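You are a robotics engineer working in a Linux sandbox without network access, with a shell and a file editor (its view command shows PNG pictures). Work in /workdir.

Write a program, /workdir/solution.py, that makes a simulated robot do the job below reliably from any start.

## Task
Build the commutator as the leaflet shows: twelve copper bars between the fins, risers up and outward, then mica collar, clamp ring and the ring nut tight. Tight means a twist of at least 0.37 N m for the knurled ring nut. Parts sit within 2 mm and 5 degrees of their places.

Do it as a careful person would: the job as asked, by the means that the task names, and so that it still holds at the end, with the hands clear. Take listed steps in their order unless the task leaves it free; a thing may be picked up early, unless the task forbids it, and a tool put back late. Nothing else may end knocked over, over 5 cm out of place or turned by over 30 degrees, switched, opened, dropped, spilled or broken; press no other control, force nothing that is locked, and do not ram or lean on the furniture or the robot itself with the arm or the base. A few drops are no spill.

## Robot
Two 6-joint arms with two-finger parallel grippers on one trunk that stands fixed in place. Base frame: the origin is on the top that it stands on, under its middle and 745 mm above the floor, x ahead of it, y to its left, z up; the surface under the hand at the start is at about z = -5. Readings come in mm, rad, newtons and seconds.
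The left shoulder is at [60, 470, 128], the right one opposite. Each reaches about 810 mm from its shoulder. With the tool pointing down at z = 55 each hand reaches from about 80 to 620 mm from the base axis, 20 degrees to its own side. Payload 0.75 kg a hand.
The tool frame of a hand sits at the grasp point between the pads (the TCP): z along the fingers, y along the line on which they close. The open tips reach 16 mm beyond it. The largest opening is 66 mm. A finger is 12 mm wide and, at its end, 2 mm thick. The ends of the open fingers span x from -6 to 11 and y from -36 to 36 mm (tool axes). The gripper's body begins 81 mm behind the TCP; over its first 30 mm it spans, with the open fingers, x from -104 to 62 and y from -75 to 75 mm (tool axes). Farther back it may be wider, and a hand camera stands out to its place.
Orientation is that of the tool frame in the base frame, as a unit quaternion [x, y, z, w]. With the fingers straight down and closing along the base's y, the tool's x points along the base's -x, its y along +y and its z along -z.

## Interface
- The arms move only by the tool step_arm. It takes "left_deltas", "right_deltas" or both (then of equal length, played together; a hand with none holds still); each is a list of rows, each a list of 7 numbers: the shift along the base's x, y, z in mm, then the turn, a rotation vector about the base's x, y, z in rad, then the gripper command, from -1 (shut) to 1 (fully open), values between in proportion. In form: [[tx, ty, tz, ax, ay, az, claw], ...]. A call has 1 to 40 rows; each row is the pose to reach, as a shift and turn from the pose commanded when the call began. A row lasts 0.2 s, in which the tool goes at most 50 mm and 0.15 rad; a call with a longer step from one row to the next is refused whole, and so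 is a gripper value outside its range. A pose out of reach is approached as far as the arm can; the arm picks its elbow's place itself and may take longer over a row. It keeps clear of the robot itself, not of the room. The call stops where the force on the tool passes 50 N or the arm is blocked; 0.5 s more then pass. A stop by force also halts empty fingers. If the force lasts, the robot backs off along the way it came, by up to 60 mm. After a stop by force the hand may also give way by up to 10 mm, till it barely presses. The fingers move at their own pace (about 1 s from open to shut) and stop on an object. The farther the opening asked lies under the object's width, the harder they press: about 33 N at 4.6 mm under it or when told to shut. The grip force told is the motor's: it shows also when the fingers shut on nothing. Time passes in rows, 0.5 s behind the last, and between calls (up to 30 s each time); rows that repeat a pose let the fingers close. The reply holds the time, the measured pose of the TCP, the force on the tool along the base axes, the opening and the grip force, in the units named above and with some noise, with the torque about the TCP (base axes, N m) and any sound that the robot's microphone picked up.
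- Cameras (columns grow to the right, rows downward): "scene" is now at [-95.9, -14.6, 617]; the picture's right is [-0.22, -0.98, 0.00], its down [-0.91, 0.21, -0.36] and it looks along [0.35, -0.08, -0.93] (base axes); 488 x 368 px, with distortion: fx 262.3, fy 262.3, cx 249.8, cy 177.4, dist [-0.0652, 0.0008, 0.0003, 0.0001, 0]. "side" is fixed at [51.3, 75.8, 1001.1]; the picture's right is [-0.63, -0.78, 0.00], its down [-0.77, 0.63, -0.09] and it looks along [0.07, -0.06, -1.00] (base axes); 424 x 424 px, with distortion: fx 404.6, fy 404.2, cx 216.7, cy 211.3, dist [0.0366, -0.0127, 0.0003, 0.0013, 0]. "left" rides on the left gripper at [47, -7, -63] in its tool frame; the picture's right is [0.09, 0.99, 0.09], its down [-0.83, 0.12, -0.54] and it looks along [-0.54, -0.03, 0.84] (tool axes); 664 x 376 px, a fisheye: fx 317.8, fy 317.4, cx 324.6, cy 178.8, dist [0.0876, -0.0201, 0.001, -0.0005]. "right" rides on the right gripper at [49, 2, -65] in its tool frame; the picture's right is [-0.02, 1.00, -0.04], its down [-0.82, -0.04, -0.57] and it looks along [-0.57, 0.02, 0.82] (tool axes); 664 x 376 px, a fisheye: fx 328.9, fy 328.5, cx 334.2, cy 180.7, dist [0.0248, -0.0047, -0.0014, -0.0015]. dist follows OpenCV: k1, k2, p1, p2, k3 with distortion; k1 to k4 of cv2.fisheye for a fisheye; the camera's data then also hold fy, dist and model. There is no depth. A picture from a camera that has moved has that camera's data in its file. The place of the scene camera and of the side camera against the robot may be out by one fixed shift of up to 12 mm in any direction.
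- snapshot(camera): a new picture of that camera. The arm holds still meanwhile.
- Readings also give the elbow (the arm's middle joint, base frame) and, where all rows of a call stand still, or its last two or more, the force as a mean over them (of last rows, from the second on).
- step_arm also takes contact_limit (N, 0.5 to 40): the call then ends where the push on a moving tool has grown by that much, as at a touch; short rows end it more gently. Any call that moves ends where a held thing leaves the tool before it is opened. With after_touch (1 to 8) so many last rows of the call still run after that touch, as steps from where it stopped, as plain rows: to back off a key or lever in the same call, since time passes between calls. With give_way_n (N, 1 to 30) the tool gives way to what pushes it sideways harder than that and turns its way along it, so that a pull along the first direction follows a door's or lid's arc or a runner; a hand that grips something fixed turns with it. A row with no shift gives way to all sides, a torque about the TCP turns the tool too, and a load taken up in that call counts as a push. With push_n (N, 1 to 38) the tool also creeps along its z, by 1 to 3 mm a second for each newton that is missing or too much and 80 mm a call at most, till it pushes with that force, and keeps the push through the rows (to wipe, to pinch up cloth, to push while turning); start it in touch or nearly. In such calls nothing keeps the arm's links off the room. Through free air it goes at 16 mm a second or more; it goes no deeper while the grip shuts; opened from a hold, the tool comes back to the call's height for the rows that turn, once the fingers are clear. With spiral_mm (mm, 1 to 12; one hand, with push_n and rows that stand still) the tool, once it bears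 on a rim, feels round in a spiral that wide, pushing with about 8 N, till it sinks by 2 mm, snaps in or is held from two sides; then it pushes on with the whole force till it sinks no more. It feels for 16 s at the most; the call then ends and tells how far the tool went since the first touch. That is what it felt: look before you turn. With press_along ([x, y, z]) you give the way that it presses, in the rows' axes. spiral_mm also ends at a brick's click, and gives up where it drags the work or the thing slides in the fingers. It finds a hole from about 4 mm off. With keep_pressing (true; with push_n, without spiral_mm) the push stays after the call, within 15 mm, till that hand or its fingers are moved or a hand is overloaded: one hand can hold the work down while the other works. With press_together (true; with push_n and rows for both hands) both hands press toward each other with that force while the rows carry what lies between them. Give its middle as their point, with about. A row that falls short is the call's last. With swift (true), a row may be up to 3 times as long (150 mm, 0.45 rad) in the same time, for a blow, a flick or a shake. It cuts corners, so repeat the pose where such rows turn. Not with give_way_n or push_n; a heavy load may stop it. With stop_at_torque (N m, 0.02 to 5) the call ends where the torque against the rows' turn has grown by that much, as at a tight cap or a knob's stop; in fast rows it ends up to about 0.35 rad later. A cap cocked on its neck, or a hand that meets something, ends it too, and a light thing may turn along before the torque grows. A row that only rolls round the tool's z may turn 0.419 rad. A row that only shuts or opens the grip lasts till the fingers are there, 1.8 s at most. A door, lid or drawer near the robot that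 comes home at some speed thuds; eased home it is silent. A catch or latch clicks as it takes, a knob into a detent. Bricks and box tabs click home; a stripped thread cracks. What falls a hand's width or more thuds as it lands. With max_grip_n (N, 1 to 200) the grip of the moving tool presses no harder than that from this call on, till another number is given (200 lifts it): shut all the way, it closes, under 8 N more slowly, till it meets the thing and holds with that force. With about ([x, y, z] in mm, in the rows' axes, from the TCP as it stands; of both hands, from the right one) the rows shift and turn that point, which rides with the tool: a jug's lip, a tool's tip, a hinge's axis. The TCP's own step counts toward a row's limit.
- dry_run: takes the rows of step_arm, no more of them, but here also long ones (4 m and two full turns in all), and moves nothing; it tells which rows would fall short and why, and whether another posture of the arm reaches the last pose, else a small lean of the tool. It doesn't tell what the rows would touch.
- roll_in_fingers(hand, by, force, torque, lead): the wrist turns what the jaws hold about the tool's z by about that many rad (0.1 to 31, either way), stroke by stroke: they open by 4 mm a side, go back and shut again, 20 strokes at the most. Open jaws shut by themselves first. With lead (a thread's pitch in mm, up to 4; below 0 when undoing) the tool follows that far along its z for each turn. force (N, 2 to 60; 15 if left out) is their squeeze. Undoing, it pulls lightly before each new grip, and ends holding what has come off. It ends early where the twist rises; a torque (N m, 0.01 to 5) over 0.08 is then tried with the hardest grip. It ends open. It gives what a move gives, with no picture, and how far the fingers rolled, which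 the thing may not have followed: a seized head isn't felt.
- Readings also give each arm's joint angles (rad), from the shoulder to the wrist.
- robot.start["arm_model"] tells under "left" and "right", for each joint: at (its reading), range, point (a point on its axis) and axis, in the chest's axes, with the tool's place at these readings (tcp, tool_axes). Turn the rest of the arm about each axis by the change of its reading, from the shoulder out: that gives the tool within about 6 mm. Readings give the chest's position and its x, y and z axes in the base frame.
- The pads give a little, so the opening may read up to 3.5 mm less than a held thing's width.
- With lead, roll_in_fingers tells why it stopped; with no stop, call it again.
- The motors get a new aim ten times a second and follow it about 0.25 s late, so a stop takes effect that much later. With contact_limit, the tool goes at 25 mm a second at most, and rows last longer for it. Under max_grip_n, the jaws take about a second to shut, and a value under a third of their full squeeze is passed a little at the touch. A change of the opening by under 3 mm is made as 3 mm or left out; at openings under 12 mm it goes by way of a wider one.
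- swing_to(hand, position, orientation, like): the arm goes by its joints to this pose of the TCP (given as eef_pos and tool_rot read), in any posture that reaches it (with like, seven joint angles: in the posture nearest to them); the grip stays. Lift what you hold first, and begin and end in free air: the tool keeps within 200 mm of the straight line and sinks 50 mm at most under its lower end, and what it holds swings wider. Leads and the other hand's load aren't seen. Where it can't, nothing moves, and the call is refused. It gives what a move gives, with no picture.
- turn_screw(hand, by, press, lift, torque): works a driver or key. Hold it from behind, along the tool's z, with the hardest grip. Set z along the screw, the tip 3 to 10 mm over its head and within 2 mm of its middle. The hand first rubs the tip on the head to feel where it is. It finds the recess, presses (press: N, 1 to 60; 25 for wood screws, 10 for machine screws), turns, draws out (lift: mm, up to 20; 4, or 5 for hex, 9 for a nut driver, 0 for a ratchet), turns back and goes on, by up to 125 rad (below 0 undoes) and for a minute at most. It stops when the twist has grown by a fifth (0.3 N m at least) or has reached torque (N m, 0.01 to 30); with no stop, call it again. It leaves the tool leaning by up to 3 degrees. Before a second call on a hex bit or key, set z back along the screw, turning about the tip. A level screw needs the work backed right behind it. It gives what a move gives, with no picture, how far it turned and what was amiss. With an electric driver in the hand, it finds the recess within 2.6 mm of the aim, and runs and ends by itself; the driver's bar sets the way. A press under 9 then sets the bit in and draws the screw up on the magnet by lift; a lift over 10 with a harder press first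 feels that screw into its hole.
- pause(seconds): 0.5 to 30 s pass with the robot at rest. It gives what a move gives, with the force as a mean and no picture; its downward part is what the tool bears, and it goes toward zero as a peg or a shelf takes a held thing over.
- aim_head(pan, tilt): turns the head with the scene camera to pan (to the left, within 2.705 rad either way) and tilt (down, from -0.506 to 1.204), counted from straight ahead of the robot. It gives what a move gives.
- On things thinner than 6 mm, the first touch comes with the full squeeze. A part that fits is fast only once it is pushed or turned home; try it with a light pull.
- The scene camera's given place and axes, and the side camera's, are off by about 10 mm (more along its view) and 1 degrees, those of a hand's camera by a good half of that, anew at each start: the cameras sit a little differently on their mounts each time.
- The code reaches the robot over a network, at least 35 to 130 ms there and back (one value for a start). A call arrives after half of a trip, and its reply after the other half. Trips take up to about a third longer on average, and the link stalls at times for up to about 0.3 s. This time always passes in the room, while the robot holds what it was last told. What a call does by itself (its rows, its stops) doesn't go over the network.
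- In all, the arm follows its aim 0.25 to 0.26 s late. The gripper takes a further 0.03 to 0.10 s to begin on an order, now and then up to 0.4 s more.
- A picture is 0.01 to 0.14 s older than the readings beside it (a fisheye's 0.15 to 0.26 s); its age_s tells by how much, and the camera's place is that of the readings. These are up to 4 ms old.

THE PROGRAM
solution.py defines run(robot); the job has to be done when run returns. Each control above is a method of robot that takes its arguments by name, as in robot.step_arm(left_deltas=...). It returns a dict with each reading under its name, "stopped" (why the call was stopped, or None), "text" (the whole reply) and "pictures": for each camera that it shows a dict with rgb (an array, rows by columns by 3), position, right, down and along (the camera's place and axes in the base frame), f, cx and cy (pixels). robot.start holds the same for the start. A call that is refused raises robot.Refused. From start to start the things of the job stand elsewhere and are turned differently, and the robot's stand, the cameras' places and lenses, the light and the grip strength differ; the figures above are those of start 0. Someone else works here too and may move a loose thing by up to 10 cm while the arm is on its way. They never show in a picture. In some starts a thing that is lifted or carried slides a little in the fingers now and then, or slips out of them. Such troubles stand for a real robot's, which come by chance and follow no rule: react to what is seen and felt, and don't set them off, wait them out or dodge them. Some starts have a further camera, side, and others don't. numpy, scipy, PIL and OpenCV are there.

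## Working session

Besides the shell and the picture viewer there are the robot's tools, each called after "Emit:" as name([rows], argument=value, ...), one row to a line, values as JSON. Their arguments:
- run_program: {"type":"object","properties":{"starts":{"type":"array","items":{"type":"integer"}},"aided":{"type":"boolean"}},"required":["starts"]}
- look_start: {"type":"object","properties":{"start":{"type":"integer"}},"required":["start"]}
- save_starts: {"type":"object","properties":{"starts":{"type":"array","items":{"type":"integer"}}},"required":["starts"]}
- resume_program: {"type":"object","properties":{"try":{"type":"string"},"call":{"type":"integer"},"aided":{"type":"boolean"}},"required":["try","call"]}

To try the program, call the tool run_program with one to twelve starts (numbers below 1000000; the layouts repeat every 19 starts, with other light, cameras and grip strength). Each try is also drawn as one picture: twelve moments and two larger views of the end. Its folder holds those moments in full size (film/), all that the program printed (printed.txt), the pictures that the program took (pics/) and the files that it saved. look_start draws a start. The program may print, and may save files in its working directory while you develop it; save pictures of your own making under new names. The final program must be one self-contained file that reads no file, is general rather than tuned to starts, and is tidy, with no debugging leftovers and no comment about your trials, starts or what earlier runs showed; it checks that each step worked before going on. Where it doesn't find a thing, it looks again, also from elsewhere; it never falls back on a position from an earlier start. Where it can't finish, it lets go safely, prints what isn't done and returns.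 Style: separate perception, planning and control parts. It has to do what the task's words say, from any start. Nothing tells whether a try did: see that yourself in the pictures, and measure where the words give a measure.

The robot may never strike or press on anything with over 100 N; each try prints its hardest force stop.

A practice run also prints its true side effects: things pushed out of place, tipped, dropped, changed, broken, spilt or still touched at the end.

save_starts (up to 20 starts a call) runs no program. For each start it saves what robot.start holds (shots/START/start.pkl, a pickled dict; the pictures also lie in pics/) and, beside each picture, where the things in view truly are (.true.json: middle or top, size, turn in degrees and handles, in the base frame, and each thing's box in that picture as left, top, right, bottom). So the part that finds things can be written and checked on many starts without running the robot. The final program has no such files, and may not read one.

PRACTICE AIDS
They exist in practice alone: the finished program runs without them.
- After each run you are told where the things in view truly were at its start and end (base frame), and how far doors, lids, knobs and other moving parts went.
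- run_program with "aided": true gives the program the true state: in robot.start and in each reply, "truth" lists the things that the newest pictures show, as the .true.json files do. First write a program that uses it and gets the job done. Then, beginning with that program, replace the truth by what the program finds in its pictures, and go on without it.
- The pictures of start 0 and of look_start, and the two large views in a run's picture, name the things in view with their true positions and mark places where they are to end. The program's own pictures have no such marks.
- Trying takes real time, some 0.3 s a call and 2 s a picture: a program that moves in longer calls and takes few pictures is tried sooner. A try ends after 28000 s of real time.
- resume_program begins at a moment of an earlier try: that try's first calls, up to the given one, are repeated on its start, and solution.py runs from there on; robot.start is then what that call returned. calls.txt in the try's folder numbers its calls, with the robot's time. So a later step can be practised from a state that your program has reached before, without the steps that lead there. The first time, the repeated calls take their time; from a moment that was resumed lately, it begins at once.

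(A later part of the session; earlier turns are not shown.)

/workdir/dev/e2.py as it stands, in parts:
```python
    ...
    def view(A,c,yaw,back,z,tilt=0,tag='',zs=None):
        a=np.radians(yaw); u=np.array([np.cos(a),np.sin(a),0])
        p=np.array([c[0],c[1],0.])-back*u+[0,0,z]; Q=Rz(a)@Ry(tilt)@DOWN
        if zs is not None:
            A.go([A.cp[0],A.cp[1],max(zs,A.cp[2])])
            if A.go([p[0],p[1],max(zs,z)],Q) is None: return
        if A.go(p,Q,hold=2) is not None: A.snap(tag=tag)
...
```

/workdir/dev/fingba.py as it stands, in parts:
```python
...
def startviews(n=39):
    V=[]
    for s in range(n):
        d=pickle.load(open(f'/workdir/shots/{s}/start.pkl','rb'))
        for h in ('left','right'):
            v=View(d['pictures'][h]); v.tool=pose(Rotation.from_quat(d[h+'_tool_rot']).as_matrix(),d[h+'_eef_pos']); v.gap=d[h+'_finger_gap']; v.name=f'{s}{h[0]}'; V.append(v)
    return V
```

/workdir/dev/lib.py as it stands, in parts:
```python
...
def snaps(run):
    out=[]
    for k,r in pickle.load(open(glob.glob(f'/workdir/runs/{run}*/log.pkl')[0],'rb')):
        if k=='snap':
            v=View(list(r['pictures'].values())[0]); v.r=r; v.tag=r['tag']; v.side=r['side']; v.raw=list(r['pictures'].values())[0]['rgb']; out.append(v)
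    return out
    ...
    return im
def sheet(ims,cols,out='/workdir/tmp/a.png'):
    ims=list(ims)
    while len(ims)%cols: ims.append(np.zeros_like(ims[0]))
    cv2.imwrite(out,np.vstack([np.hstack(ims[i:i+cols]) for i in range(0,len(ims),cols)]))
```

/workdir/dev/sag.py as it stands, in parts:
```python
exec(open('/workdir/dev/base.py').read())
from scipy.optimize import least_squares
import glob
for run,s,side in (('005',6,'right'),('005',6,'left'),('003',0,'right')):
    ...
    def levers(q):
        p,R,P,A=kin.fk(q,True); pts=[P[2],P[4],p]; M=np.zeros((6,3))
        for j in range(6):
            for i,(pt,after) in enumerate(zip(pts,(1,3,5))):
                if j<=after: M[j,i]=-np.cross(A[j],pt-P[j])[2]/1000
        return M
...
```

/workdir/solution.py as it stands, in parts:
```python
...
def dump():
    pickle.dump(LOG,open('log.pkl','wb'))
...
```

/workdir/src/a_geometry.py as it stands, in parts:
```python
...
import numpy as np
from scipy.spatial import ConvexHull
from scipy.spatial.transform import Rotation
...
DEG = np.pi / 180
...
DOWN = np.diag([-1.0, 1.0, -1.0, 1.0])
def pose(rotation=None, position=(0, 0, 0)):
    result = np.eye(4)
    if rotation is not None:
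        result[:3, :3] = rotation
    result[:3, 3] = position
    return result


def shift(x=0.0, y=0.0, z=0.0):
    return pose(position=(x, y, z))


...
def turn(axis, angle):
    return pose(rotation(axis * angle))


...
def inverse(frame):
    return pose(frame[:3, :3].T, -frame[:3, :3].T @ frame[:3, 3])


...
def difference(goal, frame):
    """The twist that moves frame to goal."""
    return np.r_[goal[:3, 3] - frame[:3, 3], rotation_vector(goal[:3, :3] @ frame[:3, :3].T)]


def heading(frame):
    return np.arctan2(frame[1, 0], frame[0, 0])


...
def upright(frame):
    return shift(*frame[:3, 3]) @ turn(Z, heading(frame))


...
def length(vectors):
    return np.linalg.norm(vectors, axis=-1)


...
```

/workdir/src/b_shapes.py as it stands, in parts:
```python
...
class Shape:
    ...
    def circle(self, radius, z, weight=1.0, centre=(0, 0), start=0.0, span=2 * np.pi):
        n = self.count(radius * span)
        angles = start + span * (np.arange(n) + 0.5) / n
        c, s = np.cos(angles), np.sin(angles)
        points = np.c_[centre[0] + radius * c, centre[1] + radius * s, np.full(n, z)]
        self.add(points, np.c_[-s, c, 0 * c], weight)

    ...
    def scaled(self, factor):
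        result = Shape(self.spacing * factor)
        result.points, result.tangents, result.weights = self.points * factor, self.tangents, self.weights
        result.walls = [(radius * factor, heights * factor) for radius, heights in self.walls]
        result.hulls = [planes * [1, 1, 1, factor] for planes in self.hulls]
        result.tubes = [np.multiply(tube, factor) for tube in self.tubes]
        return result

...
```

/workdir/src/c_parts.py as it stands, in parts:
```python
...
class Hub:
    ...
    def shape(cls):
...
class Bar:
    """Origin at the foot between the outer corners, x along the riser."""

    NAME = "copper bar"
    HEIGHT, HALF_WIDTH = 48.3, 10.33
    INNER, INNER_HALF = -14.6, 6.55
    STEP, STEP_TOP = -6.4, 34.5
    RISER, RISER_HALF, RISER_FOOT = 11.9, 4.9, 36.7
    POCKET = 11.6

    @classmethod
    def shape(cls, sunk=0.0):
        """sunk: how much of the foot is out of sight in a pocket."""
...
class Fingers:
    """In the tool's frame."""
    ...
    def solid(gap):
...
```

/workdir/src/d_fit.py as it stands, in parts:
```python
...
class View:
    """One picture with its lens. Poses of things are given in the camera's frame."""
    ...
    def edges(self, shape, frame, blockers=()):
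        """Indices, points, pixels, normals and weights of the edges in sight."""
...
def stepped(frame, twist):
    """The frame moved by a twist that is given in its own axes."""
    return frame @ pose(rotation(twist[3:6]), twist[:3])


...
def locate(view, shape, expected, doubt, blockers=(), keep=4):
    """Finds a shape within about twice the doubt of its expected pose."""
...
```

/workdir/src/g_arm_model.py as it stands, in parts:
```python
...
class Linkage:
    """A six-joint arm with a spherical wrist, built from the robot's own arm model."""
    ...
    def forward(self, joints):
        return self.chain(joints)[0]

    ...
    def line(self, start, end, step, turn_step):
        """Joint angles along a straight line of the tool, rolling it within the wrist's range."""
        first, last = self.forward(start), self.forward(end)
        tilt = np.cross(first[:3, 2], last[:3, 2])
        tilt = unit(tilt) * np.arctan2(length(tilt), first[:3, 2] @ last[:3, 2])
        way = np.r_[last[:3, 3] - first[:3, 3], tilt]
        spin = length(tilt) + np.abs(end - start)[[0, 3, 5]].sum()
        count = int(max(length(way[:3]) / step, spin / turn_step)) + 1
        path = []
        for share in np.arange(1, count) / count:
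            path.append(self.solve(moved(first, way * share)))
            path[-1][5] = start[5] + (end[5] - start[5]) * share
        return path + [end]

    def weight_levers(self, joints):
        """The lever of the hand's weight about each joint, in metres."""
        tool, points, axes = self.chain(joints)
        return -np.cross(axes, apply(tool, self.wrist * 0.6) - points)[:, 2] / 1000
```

```bash
cd /workdir && python - <<'E'
p='src/g_arm_model.py'; s=open(p).read()
s=s.replace('''        count = int(max(length(way[:3]) / step, spin / turn_step)) + 1
        path = []
        for share in np.arange(1, count) / count:
''','''        count = int(1.5 * max(length(way[:3]) / step, spin / turn_step)) + 1
        times = np.arange(1, count) / count
        path = []
        for share in times ** 2 * (3 - 2 * times):
''')
open(p,'w').write(s)
p='src/a_geometry.py'; s=open(p).read()
s=s.replace("from scipy.spatial import ConvexHull","from scipy.optimize import least_squares\nfrom scipy.spatial import ConvexHull")
open(p,'w').write(s)
E
cat > src/k_control.py <<'E'
# ======================================================================================
# Control
# ======================================================================================


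class Trouble(Exception):
    """A step did not work."""


class Slackness:
    """Learns how far each soft joint must be aimed beyond its goal: for friction and for weight."""

    def __init__(self):
        friction = [0.28, 0.6, 0.47, 0.1, 0.16, 0.4]
        sag = [0, -2.2, -1.2, -2, -2, 0]
        self.gains = np.c_[np.zeros(6), friction, sag] * DEG
        self.doubt = np.tile(np.diag(np.square([0.3 * DEG, 0.12 * DEG, 1.0 * DEG])), (6, 1, 1))

    def excess(self, directions, levers):
        return (self.gains * np.c_[np.ones(6), directions, levers]).sum(1)

    def learn(self, directions, levers, shortfall, travel):
        self.doubt[:, 0, 0] += (0.02 * DEG) ** 2 + travel * (0.2 * DEG) ** 2
        for j in np.flatnonzero(np.abs(directions) == 1):
            feature = np.array([1, directions[j], levers[j]])
            spread = self.doubt[j] @ feature
            gain = spread / (feature @ spread + (0.12 * DEG) ** 2)
            self.gains[j] += gain * np.clip(shortfall[j], -DEG, DEG)
            self.doubt[j] -= np.outer(gain, spread)


class Arm:
    """Moves one arm to true poses: the readings corrected by the joints' calibrated offsets."""

    ROWS = 20

    def __init__(self, robot, side):
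        self.robot, self.side = robot, side
        chest = pose(np.transpose(robot.start["chest axes"]), robot.start["chest position"])
        self.linkage = Linkage(robot.start["arm_model"][side], chest)
        self.offsets = np.zeros(6)
        self.mount = None
        self.slackness = Slackness()
        self.read(robot.start)
        self.command = self.aim(self.joints, np.zeros(6))
        self.opening = self.gap

    def read(self, reply):
        self.reading = pose(Rotation.from_quat(reply[self.side + "_tool_rot"]).as_matrix(), reply[self.side + "_eef_pos"])
        self.joints = self.linkage.solve(self.reading)
        self.gap = reply[self.side + "_finger_gap"]
        self.force = np.array(reply[self.side + "_wrist_force"])

    @property
    def tool(self):
        return self.linkage.forward(self.joints + self.offsets)

    def joints_for(self, tool):
        return self.linkage.solve(tool) - self.offsets

    def aim(self, joints, directions):
        return self.linkage.forward(joints + self.slackness.excess(directions, self.linkage.weight_levers(joints)))

    def play(self, aims, **options):
        """Sends the aims as rows; raises Trouble where the robot stops short of them."""
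        for first in range(0, len(aims), self.ROWS):
            part = aims[first:first + self.ROWS]
            claw = float(np.clip(2 * self.opening / Fingers.OPEN - 1, -1, 1))
            rows = [difference(aim, self.command).tolist() + [claw] for aim in part]
            reply = self.robot.step_arm(**{self.side + "_deltas": rows}, **options)
            self.read(reply)
            if reply["stopped"] or "out of reach" in reply["text"]:
                self.command = self.reading
                raise Trouble(reply["stopped"] or "a pose is out of reach")
            self.command = part[-1]

    def move(self, *goals, step=45.0, touching=False):
        """Goes through the goals in straight lines. Returns the twist that is left to the last one."""
        path = [self.joints]
        for goal in goals:
            path += self.linkage.line(path[-1], self.joints_for(goal), step - 14 * (step > 30), 0.12)
        directions = np.clip(np.diff(path, axis=0) / (0.03 * DEG), -1, 1)
        aims = [self.aim(*row) for row in zip(path[1:], directions)]
        self.play(aims + aims[-1:] * 2)
        if not touching:
            self.slackness.learn(directions[-1], self.linkage.weight_levers(path[-1]), path[-1] - self.joints,
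                                 length(path[-1] - path[0]))
        return difference(goals[-1], self.tool)

    def settle(self, goal, within=0.8, step=10.0, tries=4):
        """Moves through free air until the tool has come to rest close to the goal."""
        for _ in range(tries):
            left = self.move(goal, step=step)
            if length(left[:3]) < within and length(left[3:]) < within * DEG:
                break
        return left

    def grip(self, opening):
        self.opening = opening
        self.play([self.command] * 3)


E
cat > src/f_calibration.py <<'E'
# ======================================================================================
# Perception: where the hands and their cameras truly are
# ======================================================================================


def root_of(information, floor):
    """Weights for a twist whose doubt is that of a fit plus a floor."""
    covariance = np.linalg.inv(information + 1e-6 * np.eye(6)) + np.diag(np.square(floor))
    return np.linalg.cholesky(np.linalg.inv(covariance)).T


class Calibration:
    """Joint offsets, camera mounts, the hub's place and the parts' size, from all views of the fixed hub."""

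    def __init__(self, arms):
        self.arms = arms
        self.hub, self.scale = None, 1.0
        self.fingers = {}
        self.sightings = []

    def see_fingers(self, arm, view):
        doubt = np.array([9, 9, 9, 0.012, 0.012, 0.012])
        fit = locate(view, Fingers.shape(arm.gap), inverse(view.given) @ arm.reading, doubt)
        self.fingers[arm] = fit.frame, root_of(fit.information + np.diag(doubt ** -2), [0.1] * 3 + [0.002] * 3)
        arm.mount = inverse(fit.frame)
        return fit.score

    def see_hub(self, arm, fit):
        nominal = pose(fit.frame[:3, :3], fit.frame[:3, 3] / self.scale)
        self.sightings.append((arm, arm.joints, nominal, root_of(fit.information, [0.3] * 3 + [0.002] * 3)))

    def unpacked(self, values):
        states = {arm: (values[5 + 12 * k:11 + 12 * k], values[11 + 12 * k:17 + 12 * k]) for k, arm in enumerate(self.arms)}
        return shift(*values[:3]) @ turn(Z, values[3]), values[4], states

    def misfits(self, values):
        hub, scale, states = self.unpacked(values)
        terms = [[(scale - 1) / 0.03]]
        for arm, (offsets, twist) in states.items():
            terms += [offsets / (1.5 * DEG), self.fingers[arm][1] @ twist]
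        for arm, joints, nominal, weights in self.sightings:
            offsets, twist = states[arm]
            expected = stepped(self.fingers[arm][0], twist) @ inverse(arm.linkage.forward(joints + offsets)) @ hub
            seen = pose(nominal[:3, :3], nominal[:3, 3] * scale)
            terms.append(weights @ difference(inverse(seen) @ expected, np.eye(4)))
        return np.concatenate(terms)

    def solve(self):
        values = np.r_[self.hub[:3, 3], heading(self.hub), self.scale,
                       np.ravel([np.r_[arm.offsets, np.zeros(6)] for arm in self.arms])]
        values = least_squares(self.misfits, values, loss="soft_l1", f_scale=3, x_scale="jac", ftol=1e-4).x
        self.hub, self.scale, states = self.unpacked(values)
        for arm, (offsets, twist) in states.items():
            arm.offsets, arm.mount = offsets, inverse(stepped(self.fingers[arm][0], twist))


E
cat > dev/hook.py <<'E'

# ---- development hooks (not part of the final program)
import pickle as _pk, time as _time, traceback as _tb
np.set_printoptions(suppress=True, linewidth=200, precision=2)
LOG=[]; _F=[None]
def say(*a):
    if _F[0] is None: _F[0]=open('say.txt','w')
    print(*a,file=_F[0],flush=True)
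def tw(d): return np.r_[d[:3],np.degrees(d[3:])].round(1)
def fr(T): return np.r_[T[:3,3],np.degrees(T[:2,2]),np.degrees(heading(T))].round(1)
class Spy:
    def __init__(s,robot): s._r=robot; s.n=0; s.pics=0; s.last=robot.start
    def __getattr__(s,k):
        f=getattr(s._r,k)
        if not callable(f) or k=='Refused': return f
        def g(**kw):
            r=f(**kw); s.n+=1; s.last=r; LOG.append((k,kw,r,s.n))
            if k=='snapshot': s.pics+=1
            STD=("left_mean","right_mean",'time_s','left_eef','left_tool','left_wrist','left_torque','left_finger','left_grip','left_joint ','left_elbow','right_eef','right_tool','right_wrist','right_torque','right_finger','right_grip','right_joint ','right_elbow','chest','head','left joints allow','right joints allow')
            ex=[l for l in r.get('text','').split('\n') if not l.startswith(STD)]
            if ex and k!='snapshot': say('   #%d'%s.n,k,ex)
            return r
        return g
_move=Arm.move
def move(self,*g,**k):
    d=_move(self,*g,**k); say('   #%d'%self.robot.n,self.side[0],'move',g[-1][:3,3].round(1),'left',tw(d),'F',self.force,'gap',self.gap,'T' if k.get('touching') else '')
    LOG.append(('move',dict(side=self.side,goal=g[-1],cmd=self.command,q=self.joints,touch=k.get('touching')),None,self.robot.n)); return d
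Arm.move=move
_run=run
def run(robot):
    t=_time.process_time()
    try: _run(Spy(robot))
    except BaseException: say(_tb.format_exc()); print(_tb.format_exc()[-600:])
    finally:
        _pk.dump((robot.start,LOG),open('log.pkl','wb')); print('cpu',round(_time.process_time()-t))
E
cat > dev/e4.py <<'E'
def snap(arm):
    r=arm.robot.snapshot(camera=arm.side); v=View(r['pictures'][arm.side]); v.truth=r.get('truth')
    if arm.mount is not None:
        v.pose=arm.tool@arm.mount; v.fb=[(Fingers.solid(arm.gap),inverse(arm.mount),0.8)]
    v.n=arm.robot.n
    return v
def find(v,name,sh,exp,doubt,bl=()):
    bl=v.fb+[(s,inverse(v.pose)@T,0.5) for s,T in bl]
    f=locate(v,sh,inverse(v.pose)@exp,doubt,bl); f.world=v.pose@f.frame
    say('#%d'%v.n,'find',name,'score %.2f sight %d'%(f.score,f.sight),fr(f.world),'vs exp',tw(difference(inverse(exp)@f.world,np.eye(4))))
    LOG.append(('fit',dict(name=name,px=v.edges(sh,f.frame,bl)[2],frame=f.frame),None,v.n))
    return f
def run(robot):
    arms=[Arm(robot,s) for s in('left','right')]; L,R=arms
    cal=Calibration(arms)
    for a in arms: say('fingers',cal.see_fingers(a,View(robot.start['pictures'][a.side])))
    park={L:shift(250,360,200)@DOWN,R:shift(250,-360,200)@DOWN}
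    for a in arms: a.move(park[a])
    cal.hub=shift(262,-43,13)@turn(Z,-7*DEG); HS=Hub.shape()
    for a in arms:
        sg=1 if a is L else -1
        for yaw,tilt,z,side in ((0,0,140,0),(70,15,115,30),(160,0,115,-30),(-60,-15,115,0),(-150,10,120,20)):
            T=shift(*cal.hub[:2,3],z)@turn(Z,(yaw-60)*sg*DEG)@shift(-20,side*.5,0)@DOWN@turn(Y,tilt*DEG)@turn(X,side*.5*DEG)
            a.move(T); v=snap(a)
            f=find(v,'hub',HS.scaled(cal.scale),cal.hub,[10,10,10,.06,.06,.06]); cal.see_hub(a,f); cal.solve()
        a.move(park[a])
        say('cal',fr(cal.hub),cal.scale,np.degrees(a.offsets),tw(difference(a.mount@cal.fingers[a][0],np.eye(4))))
    k=cal.scale; HS=HS.scaled(k); BS=Bar.shape().scaled(k); BP=Bar.shape(12).scaled(k)
    T=robot.start['truth']; T=T['things'] if isinstance(T,dict) else T
    bars=[shift(*b['centre'][:2],cal.hub[2,3]-15)@turn(Z,b['yaw']*DEG)@shift(1.4,0,0) for b in T if b['name']=='copper bar']
    def hold(flip): return shift(k*(Bar.STEP+Bar.RISER)/2,0,k*Bar.HEIGHT-10)@turn(Z,flip*np.pi/2)@DOWN@shift(*-Fingers.TIP)
    placed=[]
    for a,slots in ((R,(0,1,9)),(L,(2,))):
        mine=[b for b in bars if (b[1,3]>0)==(a is L)]
        for bar,n in zip(mine,slots):
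            seat=lambda: hub@turn(Z,n*30*DEG)@shift(k*Bar_SEAT)
            Bar_SEAT=Hub.SEAT; hub=cal.hub
            flip=min((-1,1),key=lambda f:max(abs(a.joints_for(x@hold(f))[5]) for x in(bar,seat())))
            G=hold(flip); a.opening=36
            say('BAR',fr(bar),'slot',n,flip)
            a.move(shift(z=90)@bar@G,shift(z=35)@bar@G)
            bar=upright(find(snap(a),'bar',BP,bar,[5,5,5,.03,.03,.08]).world)
            a.settle(shift(z=14)@bar@G)
            bar=find(snap(a),'bar',BP,bar,[2,2,2,.02,.02,.05]).world
            a.settle(bar@G)
            find(snap(a),'bar',BP,bar,[2,2,2,.02,.02,.05])
            a.grip(0); say('gap',a.gap)
            find(snap(a),'bar',BP,bar,[2,2,2,.02,.02,.05])
            a.move(shift(z=25)@bar@G,step=8); a.move(shift(z=105)@bar@G)
            f=find(snap(a),'held',BS,a.tool@inverse(G),[1,2,2,.05,.03,.03]); G=inverse(f.world)@a.tool
            a.move(seat()@shift(8,0,90)@G,seat()@shift(8,0,56)@G)
            v=snap(a); f=find(v,'held',BS,a.tool@inverse(G),[1,2,2,.05,.03,.03]); G=inverse(f.world)@a.tool
            hub=find(v,'hub',HS,hub,[3,3,3,.02,.02,.02],[(BS,b) for b in placed+[f.world]]).world
            a.settle(seat()@shift(8,0,42)@G,1.2)
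            a.settle(seat()@shift(8,0,20)@turn(Y,1*DEG)@G,1.2,step=6)
            v=snap(a); f=find(v,'held',BS,a.tool@inverse(G),[1,2,2,.05,.03,.03],[(HS,hub)]+[(BS,b) for b in placed])
            h=find(v,'hub',HS,hub,[3,3,3,.02,.02,.02],[(BS,b) for b in placed+[f.world]]).world; hub=h
            say('rel',fr(inverse(seat())@a.tool@inverse(G)))
            a.move(seat()@shift(-3,0,20)@turn(Y,1*DEG)@G,step=4,touching=True)
            say('rel',fr(inverse(seat())@a.tool@inverse(G)))
            a.move(seat()@shift(-2,0,10)@turn(Y,1*DEG)@G,seat()@shift(0,0,-3)@G,step=4,touching=True)
            say('rel',fr(inverse(seat())@a.tool@inverse(G)))
            v=snap(a); find(v,'hub',HS,hub,[3,3,3,.02,.02,.02],[(BS,b) for b in placed+[seat()]])
            a.move(a.tool,touching=True)
            a.grip(25); say('gap',a.gap)
            a.move(shift(z=20)@a.tool,step=8); a.opening=66
            a.opening=25; a.move(seat()@shift(5,0,60)@G); a.grip(50)
            v=snap(a); hub=find(v,'hub',HS,hub,[3,3,3,.02,.02,.02],[(BS,b) for b in placed+[seat()]]).world
            find(v,'seated',BS,seat(),[2,2,2,.03,.03,.03],[(HS,hub)]+[(BS,b) for b in placed])
            placed.append(seat())
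        a.move(park[a])
E
cat > dev/mk.sh <<'E'
#!/bin/bash
# mk.sh [experiment] -> solution.py with dev hooks ; mk.sh final -> clean
cd /workdir
if [ "$1" = final ]; then cat src/*.py > solution.py; else cat src/*.py $@ dev/hook.py > solution.py; fi
python -m py_compile solution.py && wc -l solution.py
E
chmod +x dev/mk.sh; dev/mk.sh dev/e4.py
```

```text
886 solution.py
```

Emit:
run_program(starts=[6], aided=true)

```text
start 6: the program ran to its end; ended at 285 s after 163 calls; force stops 0; side effects: none; picture: runs/007_start6/film.png
truly, at the start (base frame, mm): copper bar middle [164.0, 176.0, 23.0], turned 2.0 degrees; copper bar middle [165.0, 130.0, 23.0], turned 12.0 degrees; copper bar middle [166.0, 86.0, 23.0], turned 2.0 degrees; copper bar middle [233.0, 177.0, 23.0], turned -8.0 degrees; copper bar middle [234.0, 133.0, 23.0], turned 2.0 degrees; copper bar middle [236.0, 88.0, 23.0], turned 2.0 degrees; copper bar middle [201.0, -204.0, 23.0], turned -22.0 degrees; copper bar middle [176.0, -241.0, 23.0], turned -34.0 degrees; copper bar middle [151.0, -278.0, 23.0], turned -34.0 degrees; copper bar middle [258.0, -243.0, 23.0], turned -34.0 degrees; copper bar middle [233.0, -280.0, 23.0], turned -34.0 degrees; copper bar middle [209.0, -317.0, 23.0], turned -34.0 degrees; mica collar middle [351.0, 177.0, 2.0], turned -103.0 degrees; steel clamp ring middle [378.0, -147.0, 4.0], turned -79.0 degrees; knurled ring nut middle [344.0, -287.0, -1.0], turned -64.0 degrees; leaflet middle [562.0, -106.0, 127.0], turned -100.0 degrees
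truly, at the end (base frame, mm): copper bar middle [294.0, -9.0, 41.0], turned 53.0 degrees; copper bar middle [165.0, 130.0, 23.0], turned 12.0 degrees; copper bar middle [166.0, 86.0, 23.0], turned 2.0 degrees; copper bar middle [233.0, 178.0, 23.0], turned -8.0 degrees; copper bar middle [234.0, 133.0, 23.0], turned 2.0 degrees; copper bar middle [236.0, 88.0, 23.0], turned 2.0 degrees; copper bar middle [311.0, -50.0, 41.0], turned -7.0 degrees; copper bar middle [308.0, -27.0, 41.0], turned 23.0 degrees; copper bar middle [262.0, -87.0, 41.0], turned -97.0 degrees; copper bar middle [258.0, -243.0, 23.0], turned -34.0 degrees; copper bar middle [233.0, -280.0, 23.0], turned -34.0 degrees; copper bar middle [208.0, -317.0, 23.0], turned -34.0 degrees; mica collar middle [351.0, 177.0, 2.0], turned -103.0 degrees; steel clamp ring middle [378.0, -147.0, 4.0], turned -79.0 degrees; knurled ring nut middle [344.0, -287.0, -1.0], turned -64.0 degrees; pocket block middle [200.0, -258.0, 1.0], turned -124.0 degrees
cpu 9
```

```bash
cd /workdir && cat runs/007*/say.txt | cut -c1-170 | head -120
cat > dev/show.py <<'E'
# show.py run cols scale n1 n2 ... : pictures of calls with the fitted edges
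import sys,pickle,glob,cv2,numpy as np
run,cols,sc=sys.argv[1],int(sys.argv[2]),float(sys.argv[3])
st,LOG=pickle.load(open(glob.glob(f'/workdir/runs/{run}*/log.pkl')[0],'rb'))
ims=[]
for a in sys.argv[4:]:
    plain=a.endswith('p'); a=a.rstrip('p'); crop=None
    if ':' in a: a,*crop=a.split(':'); crop=[int(c) for c in crop]
    n=int(a)
    r=[r for k,_,r,m in LOG if k=='snapshot' and m==n][0]; name,p=list(r['pictures'].items())[0]
    im=((p['rgb'][...,::-1]/255.)**0.75*255).astype(np.uint8); im=cv2.resize(im,None,fx=sc,fy=sc,interpolation=cv2.INTER_CUBIC if sc>1 else cv2.INTER_AREA)
    for i,f in enumerate([f for k,f,_,m in LOG if k=='fit' and m==n and not plain]):
        for q in f['px']: cv2.circle(im,tuple(np.round(((q+0.5)*sc-0.5)*16).astype(int)),10 if sc>1.5 else 3,[(0,255,0),(255,255,0),(0,255,255),(255,0,255)][i%4],-1,cv2.LINE_AA,4)
    if name in('left','right'): im=np.ascontiguousarray(im[::-1,::-1])
    if crop: im=cv2.getRectSubPix(im,(int(crop[2]*sc),int(crop[3]*sc)),(crop[0]*sc+.5,crop[1]*sc+.5))
    cv2.putText(im,a,(4,16),0,0.5,(0,255,255),1); ims.append(im)
H=max(i.shape[0] for i in ims);W=max(i.shape[1] for i in ims)
ims=[np.pad(i,((0,H-i.shape[0]),(0,W-i.shape[1]),(0,0))) for i in ims]
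while len(ims)%cols: ims.append(np.zeros_like(ims[0]))
cv2.imwrite('/workdir/tmp/a.png',np.vstack([np.hstack(ims[i:i+cols]) for i in range(0,len(ims),cols)]))
E
```

```text
fingers 0.8897111173208556
fingers 0.8968017949399723
   #1 l move [250. 360. 200.] left [ 1.3 -1.   0.5  0.2  0.3  0.1] F [ 3.9 -3.9  3. ] gap 65.9 
   #2 r move [ 250. -360.  200.] left [ 1.   0.3  0.  -0.1  0.3 -0.2] F [3.5 4.5 2.4] gap 65.9 
   #4 l move [252.  -25.7 140. ] left [-0.   0.9  5.1 -0.7 -0.3 -0.1] F [-5.7 12.4 -3. ] gap 65.9 
#5 find hub score 0.75 sight 895 [270.4 -34.   19.   -0.3  -1.6  -4.8] vs exp [ 7.2  9.9  6.   1.6 -0.1  2.2]
   #7 l move [245.9 -29.8 115. ] left [ 1.1 -0.5  4.5 -0.5 -0.2 -0.1] F [  6.1 -12.3  -1.1] gap 65.9 
#8 find hub score 0.74 sight 958 [265.7 -42.5  24.8   0.9  -0.2  -5.2] vs exp [-2.4 -1.6 -1.1  0.2  0.9 -0.3]
   #10 l move [288.5 -62.7 115. ] left [  7.8 -11.4   0.5   0.5   0.    0.3] F [-4.2  6.3  0.3] gap 65.9 
#11 find hub score 0.78 sight 757 [270.1 -46.   11.3   0.   -0.1  -6.8] vs exp [-0.1 -0.4 -0.4  0.1  0.1 -0.1]
   #14 l move [280.  -27.7 115. ] left [ 0.6  0.4  3.5 -1.  -0.3 -0.1] F [-4.5  8.2 -2.4] gap 65.9 
#15 find hub score 0.74 sight 703 [270.2 -45.3  12.9   0.1  -0.1  -6.8] vs exp [ 0.2 -0.3  0.4  0.1  0.1  0. ]
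   #17 l move [282.2 -63.5 120. ] left [-0.6  2.7  6.1  0.2 -0.4  0.1] F [ 3.2 -9.1  1.3] gap 65.9 
#18 find hub score 0.76 sight 913 [270.6 -45.1  13.5  -0.1   0.1  -7.2] vs exp [ 0.7 -0.2  0.4 -0.1 -0.1 -0.1]
   #21 l move [250. 360. 200.] left [ 0.7 -1.6 -1.6  0.2  0.4  0.1] F [ 3.8 -2.4  0.1] gap 65.9 
cal [270.1 -45.1  12.8   0.    0.   -7.2] 1.037923160289129 [-0.    0.05 -0.1   0.6  -1.13 -2.3 ] [-0.1 -0.  -0.   0.2 -0.2  0.1]
   #22 r move [260.1 -62.4 140. ] left [-1.3  0.4  3.8  0.5 -0.4  0.1] F [-4.3 -9.3 -2.3] gap 65.9 
#23 find hub score 0.71 sight 1026 [261.9 -37.7  15.3   0.3  -1.2  -4.7] vs exp [-9.   6.3  2.5  1.2  0.4  2.5]
   #25 r move [253.6 -26.7 115. ] left [-0.  -1.5  1.3 -0.2  0.1 -0.2] F [-5.2 -8.7 -0.8] gap 65.9 
#26 find hub score 0.73 sight 1004 [270.6 -44.2  10.7   0.4  -0.6  -7.1] vs exp [-0.2  0.7 -1.8  0.6  0.5  0.1]
   #28 r move [254.5 -24.3 115. ] left [-0.  -0.2  2.6  0.4 -0.3 -0.1] F [ 4.1 10.9  0.9] gap 65.9 
#29 find hub score 0.71 sight 1050 [266.1 -46.3  12.7   0.1  -0.2  -7.7] vs exp [ 0.2  0.4 -0.1  0.2  0.1 -0. ]
   #33 r move [276.2 -64.  115. ] left [0.3 0.9 0.1 0.2 0.1 0.2] F [-1.5 -2.8 -2.6] gap 65.9 
#34 find hub score 0.75 sight 946 [266.  -46.   12.2  -0.   -0.1  -7.7] vs exp [-0.3  0.6  0.   0.1  0.  -0. ]
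   #36 r move [288.8 -45.3 120. ] left [ 0.4 -0.5 -0.5  0.1  0.1 -0. ] F [2.7 4.9 0.1] gap 65.9 
#37 find hub score 0.78 sight 1010 [266.4 -46.5  12.5   0.1  -0.   -7.7] vs exp [-0.   0.1  0.5  0.   0.1  0. ]
   #40 r move [ 250. -360.  200.] left [ 0.4 -0.3 -1.7 -0.4  0.8 -0. ] F [-2.1 -0.5 -0.7] gap 65.9 
cal [266.4 -46.7  12.    0.    0.   -7.6] 1.0389948736304149 [-0.32 -0.05  0.6  -0.76  0.68  2.83] [-0.1 -0.  -0.  -0.  -0.2  0. ]
BAR [ 202.3 -204.5   -3.     0.     0.   -22. ] slot 0 1
   #42 r move [ 206.3 -202.3   88.2] left [-0.6 -0.3 -0.1 -0.4  0.3 -0.2] F [1.3 0.7 4. ] gap 36.0 
#43 find bar score 0.80 sight 140 [ 199.7 -206.5   -5.1   -0.2    0.   -23. ] vs exp [-1.7 -2.8 -2.1  0.1 -0.2 -1. ]
   #44 r move [ 203.7 -204.4   65.1] left [ 0.3 -0.2 -0.3  0.1  0.  -0.3] F [1.6 1.5 3.4] gap 36.0 
#45 find bar score 0.78 sight 166 [ 199.6 -206.6   -5.3   -0.2    0.3  -23.4] vs exp [-0.1 -0.1 -0.2 -0.2 -0.3 -0.3]
   #46 r move [ 203.4 -204.2   50.8] left [-0.8  0.4 -1.1  0.2  0.  -0.1] F [2.2 1.3 3.5] gap 36.0 
   #47 r move [ 203.4 -204.2   50.8] left [-0.3  0.1 -0.7  0.1 -0.   0.3] F [1.7 0.  3.9] gap 36.0 
#48 find bar score 0.81 sight 170 [ 199.5 -206.6   -4.9    0.1    0.5  -23.3] vs exp [-0.  -0.1  0.5 -0.2  0.2  0. ]
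gap 18.1
#50 find bar score 0.76 sight 137 [ 199.4 -206.8   -5.3   -0.     0.6  -22.8] vs exp [-0.1 -0.3  0.1 -0.3  0.   0.6]
   #51 r move [ 203.4 -204.2   75.8] left [ 1.4  1.2  0.9  0.1 -0.4 -0.2] F [-1.7  0.4 -6.2] gap 18.1 
   #52 r move [ 203.4 -204.2  155.8] left [-0.2  0.6  0.5  0.1 -0.1  0.3] F [ 0.4 -1.2 -5.8] gap 18.1 
#53 find held score 0.76 sight 178 [ 200.1 -206.8   99.3   -0.3   -0.3  -23.4] vs exp [0.2 0.6 0.1 0.8 0.1 0.2]
   #54 r move [321.7 -50.5 124. ] left [-0.7  0.  -1.1 -0.3  0.   0.3] F [2.1 2.1 3.3] gap 18.1 
#55 find held score 0.77 sight 162 [319.2 -53.5  68.9   0.1  -0.2  -7.8] vs exp [-0.3 -0.1 -0.2 -0.1  0.1  0.2]
#55 find hub score 0.78 sight 718 [266.3 -47.6  11.7   0.    0.1  -7.6] vs exp [-0.  -0.9 -0.3 -0.1  0.   0.1]
   #56 r move [321.8 -51.1 109.9] left [ 0.3 -0.1 -1.  -0.2 -0.   0. ] F [1.4 1.9 3.4] gap 18.1 
   #57 r move [322.8 -51.3  87.9] left [-1.   0.5 -0.3 -0.2  0.1  0.1] F [0.4 1.1 1.6] gap 18.1 
#58 find held score 0.72 sight 162 [319.5 -54.8  32.2   1.2  -0.2  -7.8] vs exp [-0.2 -0.1  0.2 -0.   0.3 -0.1]
#58 find hub score 0.75 sight 675 [266.3 -46.8  12.2   0.   -0.2  -7.7] vs exp [-0.1  0.8  0.5  0.3  0.  -0.1]
rel [ 9.2 -0.8 19.9  0.9  0.1  0. ]
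   #59 r move [311.9 -49.5  88.3] left [-2.8  0.1  2.8 -0.3  0.   0.1] F [10.5 13.4 -1.5] gap 18.1 T
rel [-0.2  0.5 17.2  1.  -0.3 -0.1]
   #60 r move [313.9 -49.7  65.4] left [ 0.2 -0.5 -3.7 -0.3  0.1 -0. ] F [3.8 5.7 9.5] gap 18.1 T
rel [-0.2  0.8  0.7 -0.  -0.3  0. ]
#61 find hub score 0.75 sight 626 [266.4 -47.   12.3   0.   -0.1  -7.7] vs exp [ 0.1 -0.2  0.1 -0.  -0.  -0.1]
   #62 r move [313.7 -49.2  69.1] left [-0.   0.1 -0.1  0.2 -0.   0. ] F [1.8 3.3 1.5] gap 18.1 T
gap 25.1
   #64 r move [313.7 -49.3  89.2] left [ 0.4  0.2  2.3  0.6 -0.4  0. ] F [ 0.3 -0.6 -4.8] gap 25.1 
   #65 r move [318.9 -50.5 128.4] left [ 0.5  0.8  0.7  0.1 -0.2  0.2] F [-0.9 -0.2 -4.7] gap 25.1 
#67 find hub score 0.75 sight 766 [266.4 -47.2  12.2   0.    0.1  -7.6] vs exp [ 0.2 -0.4  0.  -0.3 -0.1  0. ]
#67 find seated score 0.84 sight 97 [310.8 -53.   13.4  -0.3  -0.1  -7.7] vs exp [-0.   0.2  1.2  0.2 -0.3 -0.1]
BAR [ 177.2 -241.8   -3.     0.     0.   -34. ] slot 1 1
   #68 r move [ 181.5 -240.5   88.2] left [ 0.   0.6  1.  -0.2 -0.2 -0. ] F [0.4 1.3 3.7] gap 36.2 
#69 find bar score 0.75 sight 140 [ 174.4 -244.2   -5.    -0.5    0.3  -34.9] vs exp [-1.  -3.5 -2.   0.1 -0.6 -0.9]
   #70 r move [ 178.8 -242.9   65.2] left [ 0.2 -0.3 -0.3  0.1  0.1 -0.3] F [ 1.7 -0.1  3.1] gap 36.2 
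#71 find bar score 0.74 sight 166 [ 174.3 -243.8   -4.8   -0.4    0.3  -35.1] vs exp [-0.3  0.3  0.2 -0.  -0.5 -0.2]
   #72 r move [ 178.3 -242.3   51.4] left [-0.4  0.8  1.1  0.2 -0.1  0.1] F [1.2 0.3 2.9] gap 36.2 
   #73 r move [ 178.3 -242.3   51.4] left [-0.1 -0.7 -1.5 -0.4 -0.   0.2] F [-0.9 -1.1 -4.8] gap 36.2 
   #74 r move [ 178.3 -242.3   51.4] left [ 0.7 -0.3  0.7  0.  -0.2  0.1] F [ 0.3 -0.9  4.1] gap 36.2 
   #75 r move [ 178.3 -242.3   51.4] left [-0.9  1.  -0.9 -0.   0.2 -0.2] F [ 0.5  2.6 -3.5] gap 36.2 
#76 find bar score 0.79 sight 166 [ 174.3 -244.4   -4.2   -0.7    0.5  -34.7] vs exp [ 0.3 -0.5  0.6  0.  -0.3  0.4]
gap 18.2
#78 find bar score 0.80 sight 148 [ 174.  -244.5   -4.2    1.3   -0.8  -34.4] vs exp [ 0.1 -0.8  0.6 -0.1  2.   0.7]
   #79 r move [ 178.3 -242.3   76.4] left [ 0.5  0.6 -0.5 -0.   0.1 -0.1] F [-0.1 -0.7 -7. ] gap 18.2 
   #80 r move [ 178.3 -242.3  156.4] left [ 0.4  0.8  0.7 -0.   0.1  0.1] F [ 0.4  0.1 -6.3] gap 18.2 
#81 find held score 0.76 sight 170 [ 173.3 -243.5   98.1    1.    -0.6  -36. ] vs exp [-1.3  0.5 -1.5 -0.2  1.8 -0.8]
   #82 r move [316.3 -23.1 125.8] left [ 0.2 -1.5 -0.6 -0.2  0.  -0. ] F [1.1 2.3 2.6] gap 18.2 
#83 find held score 0.79 sight 171 [314.4 -25.1  69.2   0.9  -0.4  23.1] vs exp [-0.7  0.1  0.6  0.6  0.7  0.7]
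#83 find hub score 0.77 sight 747 [266.3 -47.   12.2   0.1  -0.1  -7.6] vs exp [-0.  -0.3  0.1  0.1  0.1  0. ]
   #84 r move [316.2 -23.1 111.2] left [ 0.3  0.7  2.5  0.1 -0.2 -0.1] F [0.4 0.3 1.1] gap 18.2 
   #85 r move [316.2 -23.1 111.2] left [ 1.   0.7  0.5  0.4 -0.  -0.1] F [-0.2 -3.  -6. ] gap 18.2 
   #86 r move [316.2 -23.1 111.2] left [ 0.6  0.4 -0.6  0.3  0.1 -0.3] F [ 0.2 -2.1 -4.9] gap 18.2 
   #87 r move [317.1 -22.6  89.2] left [-0.8 -0.4 -2.3 -0.2  0.   0.2] F [0.9 1.  2.1] gap 18.2 
   #88 r move [317.1 -22.6  89.2] left [ 0.2  0.9  0.7  0.3 -0.1  0.1] F [-2.7 -5.8 -0.7] gap 18.2 
   #89 r move [317.1 -22.6  89.2] left [-0.1 -0.3 -0.  -0.1 -0.   0.1] F [-2.3 -4.3 -5.6] gap 18.2 
#90 find held score 0.82 sight 160 [315.2 -26.7  31.8   1.1   0.4  22.6] vs exp [ 0.  -0.  -0.3 -0.1  0.1  0.2]
#90 find hub score 0.75 sight 688 [266.7 -47.   12.2  -0.   -0.1  -7.7] vs exp [ 0.4  0.1  0.   0.  -0.2 -0.1]
rel [ 7.8  0.5 19.9  1.1 -0.1  0. ]
   #91 r move [307.1 -26.9  89.3] left [-0.7 -1.8  3.2 -0.1  0.  -0.1] F [ 8.9 15.1 -2.4] gap 18.2 T
rel [-1.6  1.4 16.8  1.  -0.1  0.1]
   #92 r move [309.  -26.1  66.4] left [ 1.  -1.5 -3.7 -0.2 -0.1 -0.1] F [1.8 3.8 8.9] gap 18.2 T
rel [-0.4  1.9  0.7  0.  -0.2  0.1]
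#93 find hub score 0.73 sight 568 [266.5 -46.8  12.1   0.1  -0.   -7.7] vs exp [-0.2  0.2 -0.1 -0.1  0.1  0.1]
   #94 r move [308.  -24.6  70.1] left [ 0.   0.1 -0.1  0.  -0.   0. ] F [3.8 9.5 2.9] gap 18.2 T
gap 25.3
   #96 r move [308.2 -24.1  89.9] left [ 0.6 -0.   0.8 -0.1 -0.1 -0.2] F [ 0.2  0.5 -4. ] gap 25.3 
   #97 r move [313.6 -24.3 129.4] left [-0.7  0.2 -0.2  0.1  0.  -0.1] F [-0.9 -1.7 -4.6] gap 25.3 
#99 find hub score 0.77 sight 719 [266.2 -47.2  12.4   0.1   0.1  -7.6] vs exp [-0.5 -0.3  0.2 -0.2  0.1  0.1]
#99 find seated score 0.83 sight 104 [307.1 -29.5  13.5   0.3  -0.1  22. ] vs exp [-0.2  0.8  1.1  0.2  0.2 -0.3]
BAR [ 152.2 -278.8   -3.     0.     0.   -34. ] slot 9 1
   #100 r move [ 156.5 -277.5   88.2] left [ 1.3 -0.5  0.4 -0.   0.  -0. ] F [0.7 1.3 3.4] gap 36.2 
#101 find bar score 0.75 sight 140 [ 149.1 -280.9   -4.9   -0.4    0.4  -34.9] vs exp [-1.4 -3.5 -2.  -0.2 -0.5 -1. ]
   #102 r move [ 153.4 -279.7   65.2] left [ 1.   0.1  1.2  0.2 -0.2 -0. ] F [0.8 0.8 3.6] gap 36.2 
   #103 r move [ 153.4 -279.7   65.2] left [-0.5 -0.  -2.2 -0.3  0.3 -0.1] F [-0.6  0.8 -3.8] gap 36.2 
   #104 r move [ 153.4 -279.7   65.2] left [ 1.1 -0.3  0.6  0.  -0.3  0.1] F [ 1.  -1.3  2.4] gap 36.2 
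   #105 r move [ 153.4 -279.7   65.2] left [-0.7 -0.6 -0.2 -0.3  0.2  0.5] F [ 0.5  1.9 -3.2] gap 36.2 
#106 find bar score 0.73 sight 167 [ 149.  -280.6   -5.2    0.     0.6  -35.4] vs exp [-0.2  0.2 -0.3 -0.5 -0.3 -0.5]
   #107 r move [ 153.4 -278.8   51. ] left [ 0.5 -1.2  0.8 -0.   0.   0.1] F [1.2 0.3 3.5] gap 36.2 
   #108 r move [ 153.4 -278.8   51. ] left [ 0.5 -0.3 -0.7 -0.3  0.   0. ] F [ 1.4  5.  -1.5] gap 36.2 
   #109 r move [ 153.4 -278.8   51. ] left [-1.   0.2  0.8  0.2  0.1  0. ] F [-0.6 -5.5 -0.4] gap 36.2 
   #110 r move [ 153.4 -278.8   51. ] left [-0.2 -0.7 -0.1 -0.1 -0.  -0.1] F [ 3.8  4.5 -1.1] gap 36.2 
#111 find bar score 0.77 sight 171 [ 148.6 -280.8   -4.5   -0.3    0.4  -34.5] vs exp [-0.3 -0.4  0.8  0.3 -0.2  0.9]
gap 18.1
#113 find bar score 0.78 sight 132 [ 148.6 -280.8   -4.7   -0.2    0.7  -35.1] vs exp [-0.3 -0.4  0.5  0.1 -0.3  0.3]
   #114 r move [ 153.4 -278.8   76. ] left [ 0.7 -0.2 -0.3 -0.2 -0.2 -0.3] F [-1.   0.2 -6. ] gap 18.1 
   #115 r move [ 153.4 -278.8  156. ] left [-0.6  1.4 -0.4 -0.   0.3  0.3] F [ 0.7 -2.1 -5.9] gap 18.1 
#116 find held score 0.78 sight 165 [ 150.5 -281.7   99.1   -0.6    0.5  -36.1] vs exp [ 0.4  0.6 -1.   0.4 -0.3 -0.3]
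   #117 r move [ 262.2 -102.2  125.2] left [-0.1  0.3 -1.3 -0.  -0.  -0.3] F [0.8 1.9 2.6] gap 18.1 
#118 find held score 0.76 sight 164 [259.1 -99.1  69.9   0.1  -0.3 -97.4] vs exp [-0.1 -0.4  0.6 -0.1  0.3 -0. ]
#118 find hub score 0.74 sight 663 [265.8 -46.9  12.3   0.2   0.1  -7.6] vs exp [-0.6 -0.3  0.3 -0.1  0.2  0.1]
   #119 r move [ 262.4 -102.1  111. ] left [-0.2 -0.1  0.2  0.  -0.2 -0.1] F [1.4 1.7 2.7] gap 18.1 
```

```bash
cd /workdir && cat runs/007*/say.txt | cut -c1-150 | tail -n +121 | grep -v move; python dev/show.py 007 3 1 43 45 48 53p 83p 90p 93p 99p 118p
```

```text
#124 find held score 0.75 sight 170 [258.5 -99.2  32.3   0.1  -0.9 -97.3] vs exp [-0.1 -0.1  0.2  0.1  0.   0.2]
#124 find hub score 0.73 sight 644 [265.9 -47.2  12.5   0.3  -0.   -7.6] vs exp [ 0.2 -0.3  0.2  0.1  0.1 -0. ]
rel [ 7.8 -0.5 19.6  0.9 -0.   0. ]
rel [-1.3  0.8 19.9  0.8 -0.2 -0.1]
rel [-0.8  0.8  0.1  0.5 -0.1 -0.2]
#127 find hub score 0.71 sight 615 [265.9 -46.9  12.2   0.2  -0.1  -7.6] vs exp [-0.   0.3 -0.3  0.1 -0.1 -0.1]
gap 25.1
#133 find hub score 0.74 sight 713 [266.1 -47.2  12.2   0.1   0.1  -7.6] vs exp [ 0.2  0.1 -0.3 -0.1 -0.2 -0. ]
#133 find seated score 0.85 sight 102 [260.3 -91.7  13.5   0.    0.4 -97.6] vs exp [ 0.   0.1  1.2  0.1 -0.3  0. ]
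BAR [165.4 176.   -3.    0.    0.    2. ] slot 2 -1
#137 find bar score 0.79 sight 168 [166.6 174.1  -4.6  -0.4  -0.3   1.3] vs exp [ 1.1 -1.9 -1.7  0.3 -0.4 -0.7]
#140 find bar score 0.77 sight 192 [166.1 173.6  -4.5  -0.1  -0.1   1.3] vs exp [-0.4 -0.5  0.2  0.1 -0.1  0. ]
#142 find bar score 0.83 sight 206 [166.3 174.2  -3.9  -0.4  -0.1   1.2] vs exp [ 0.1  0.6  0.6  0.  -0.3 -0.1]
gap 17.9
#144 find bar score 0.84 sight 133 [166.  174.2  -4.2  -0.9  -0.5   1.5] vs exp [-0.1  0.6  0.3  0.4 -0.8  0.3]
#147 find held score 0.80 sight 172 [166.4 173.8 100.6  -0.6  -0.1   1.8] vs exp [-0.1 -0.8 -0.   0.  -0.3  0.3]
#149 find held score 0.76 sight 172 [296.5  -6.4  70.1  -0.1  -0.2  52. ] vs exp [ 0.1  0.1 -0.   0.  -0.2 -0.3]
#149 find hub score 0.74 sight 442 [266.4 -46.7  12.1   0.2  -0.2  -7.4] vs exp [-0.   0.   0.1  0.1  0.2  0.2]
#152 find held score 0.75 sight 161 [297.2  -4.6  32.    1.2   0.7  52.3] vs exp [-0.   0.2  0.6 -0.1  0.4 -0.1]
#152 find hub score 0.70 sight 408 [266.3 -46.5  12.    0.2  -0.2  -7.6] vs exp [-0.1  0.2 -0.1  0.   0.1 -0.1]
rel [ 7.3  0.9 19.3  1.  -0.4  0. ]
rel [-1.  -0.6 18.6  0.8 -0.2  0.6]
rel [-0.3 -0.6  0.6  0.2  0.   0.5]
#155 find hub score 0.66 sight 344 [266.5 -46.4  12.    0.1  -0.2  -7.4] vs exp [ 0.2  0.2  0.  -0.  -0.1  0.1]
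gap 25.0
#161 find hub score 0.71 sight 457 [266.2 -46.8  12.2   0.2  -0.   -7.7] vs exp [-0.1 -0.3  0.2 -0.2 -0.1 -0.1]
#161 find seated score 0.83 sight 136 [293.2 -12.   13.5   0.3   0.4  52.8] vs exp [-0.7 -0.1  1.4 -0.2  0.4  0.4]
```

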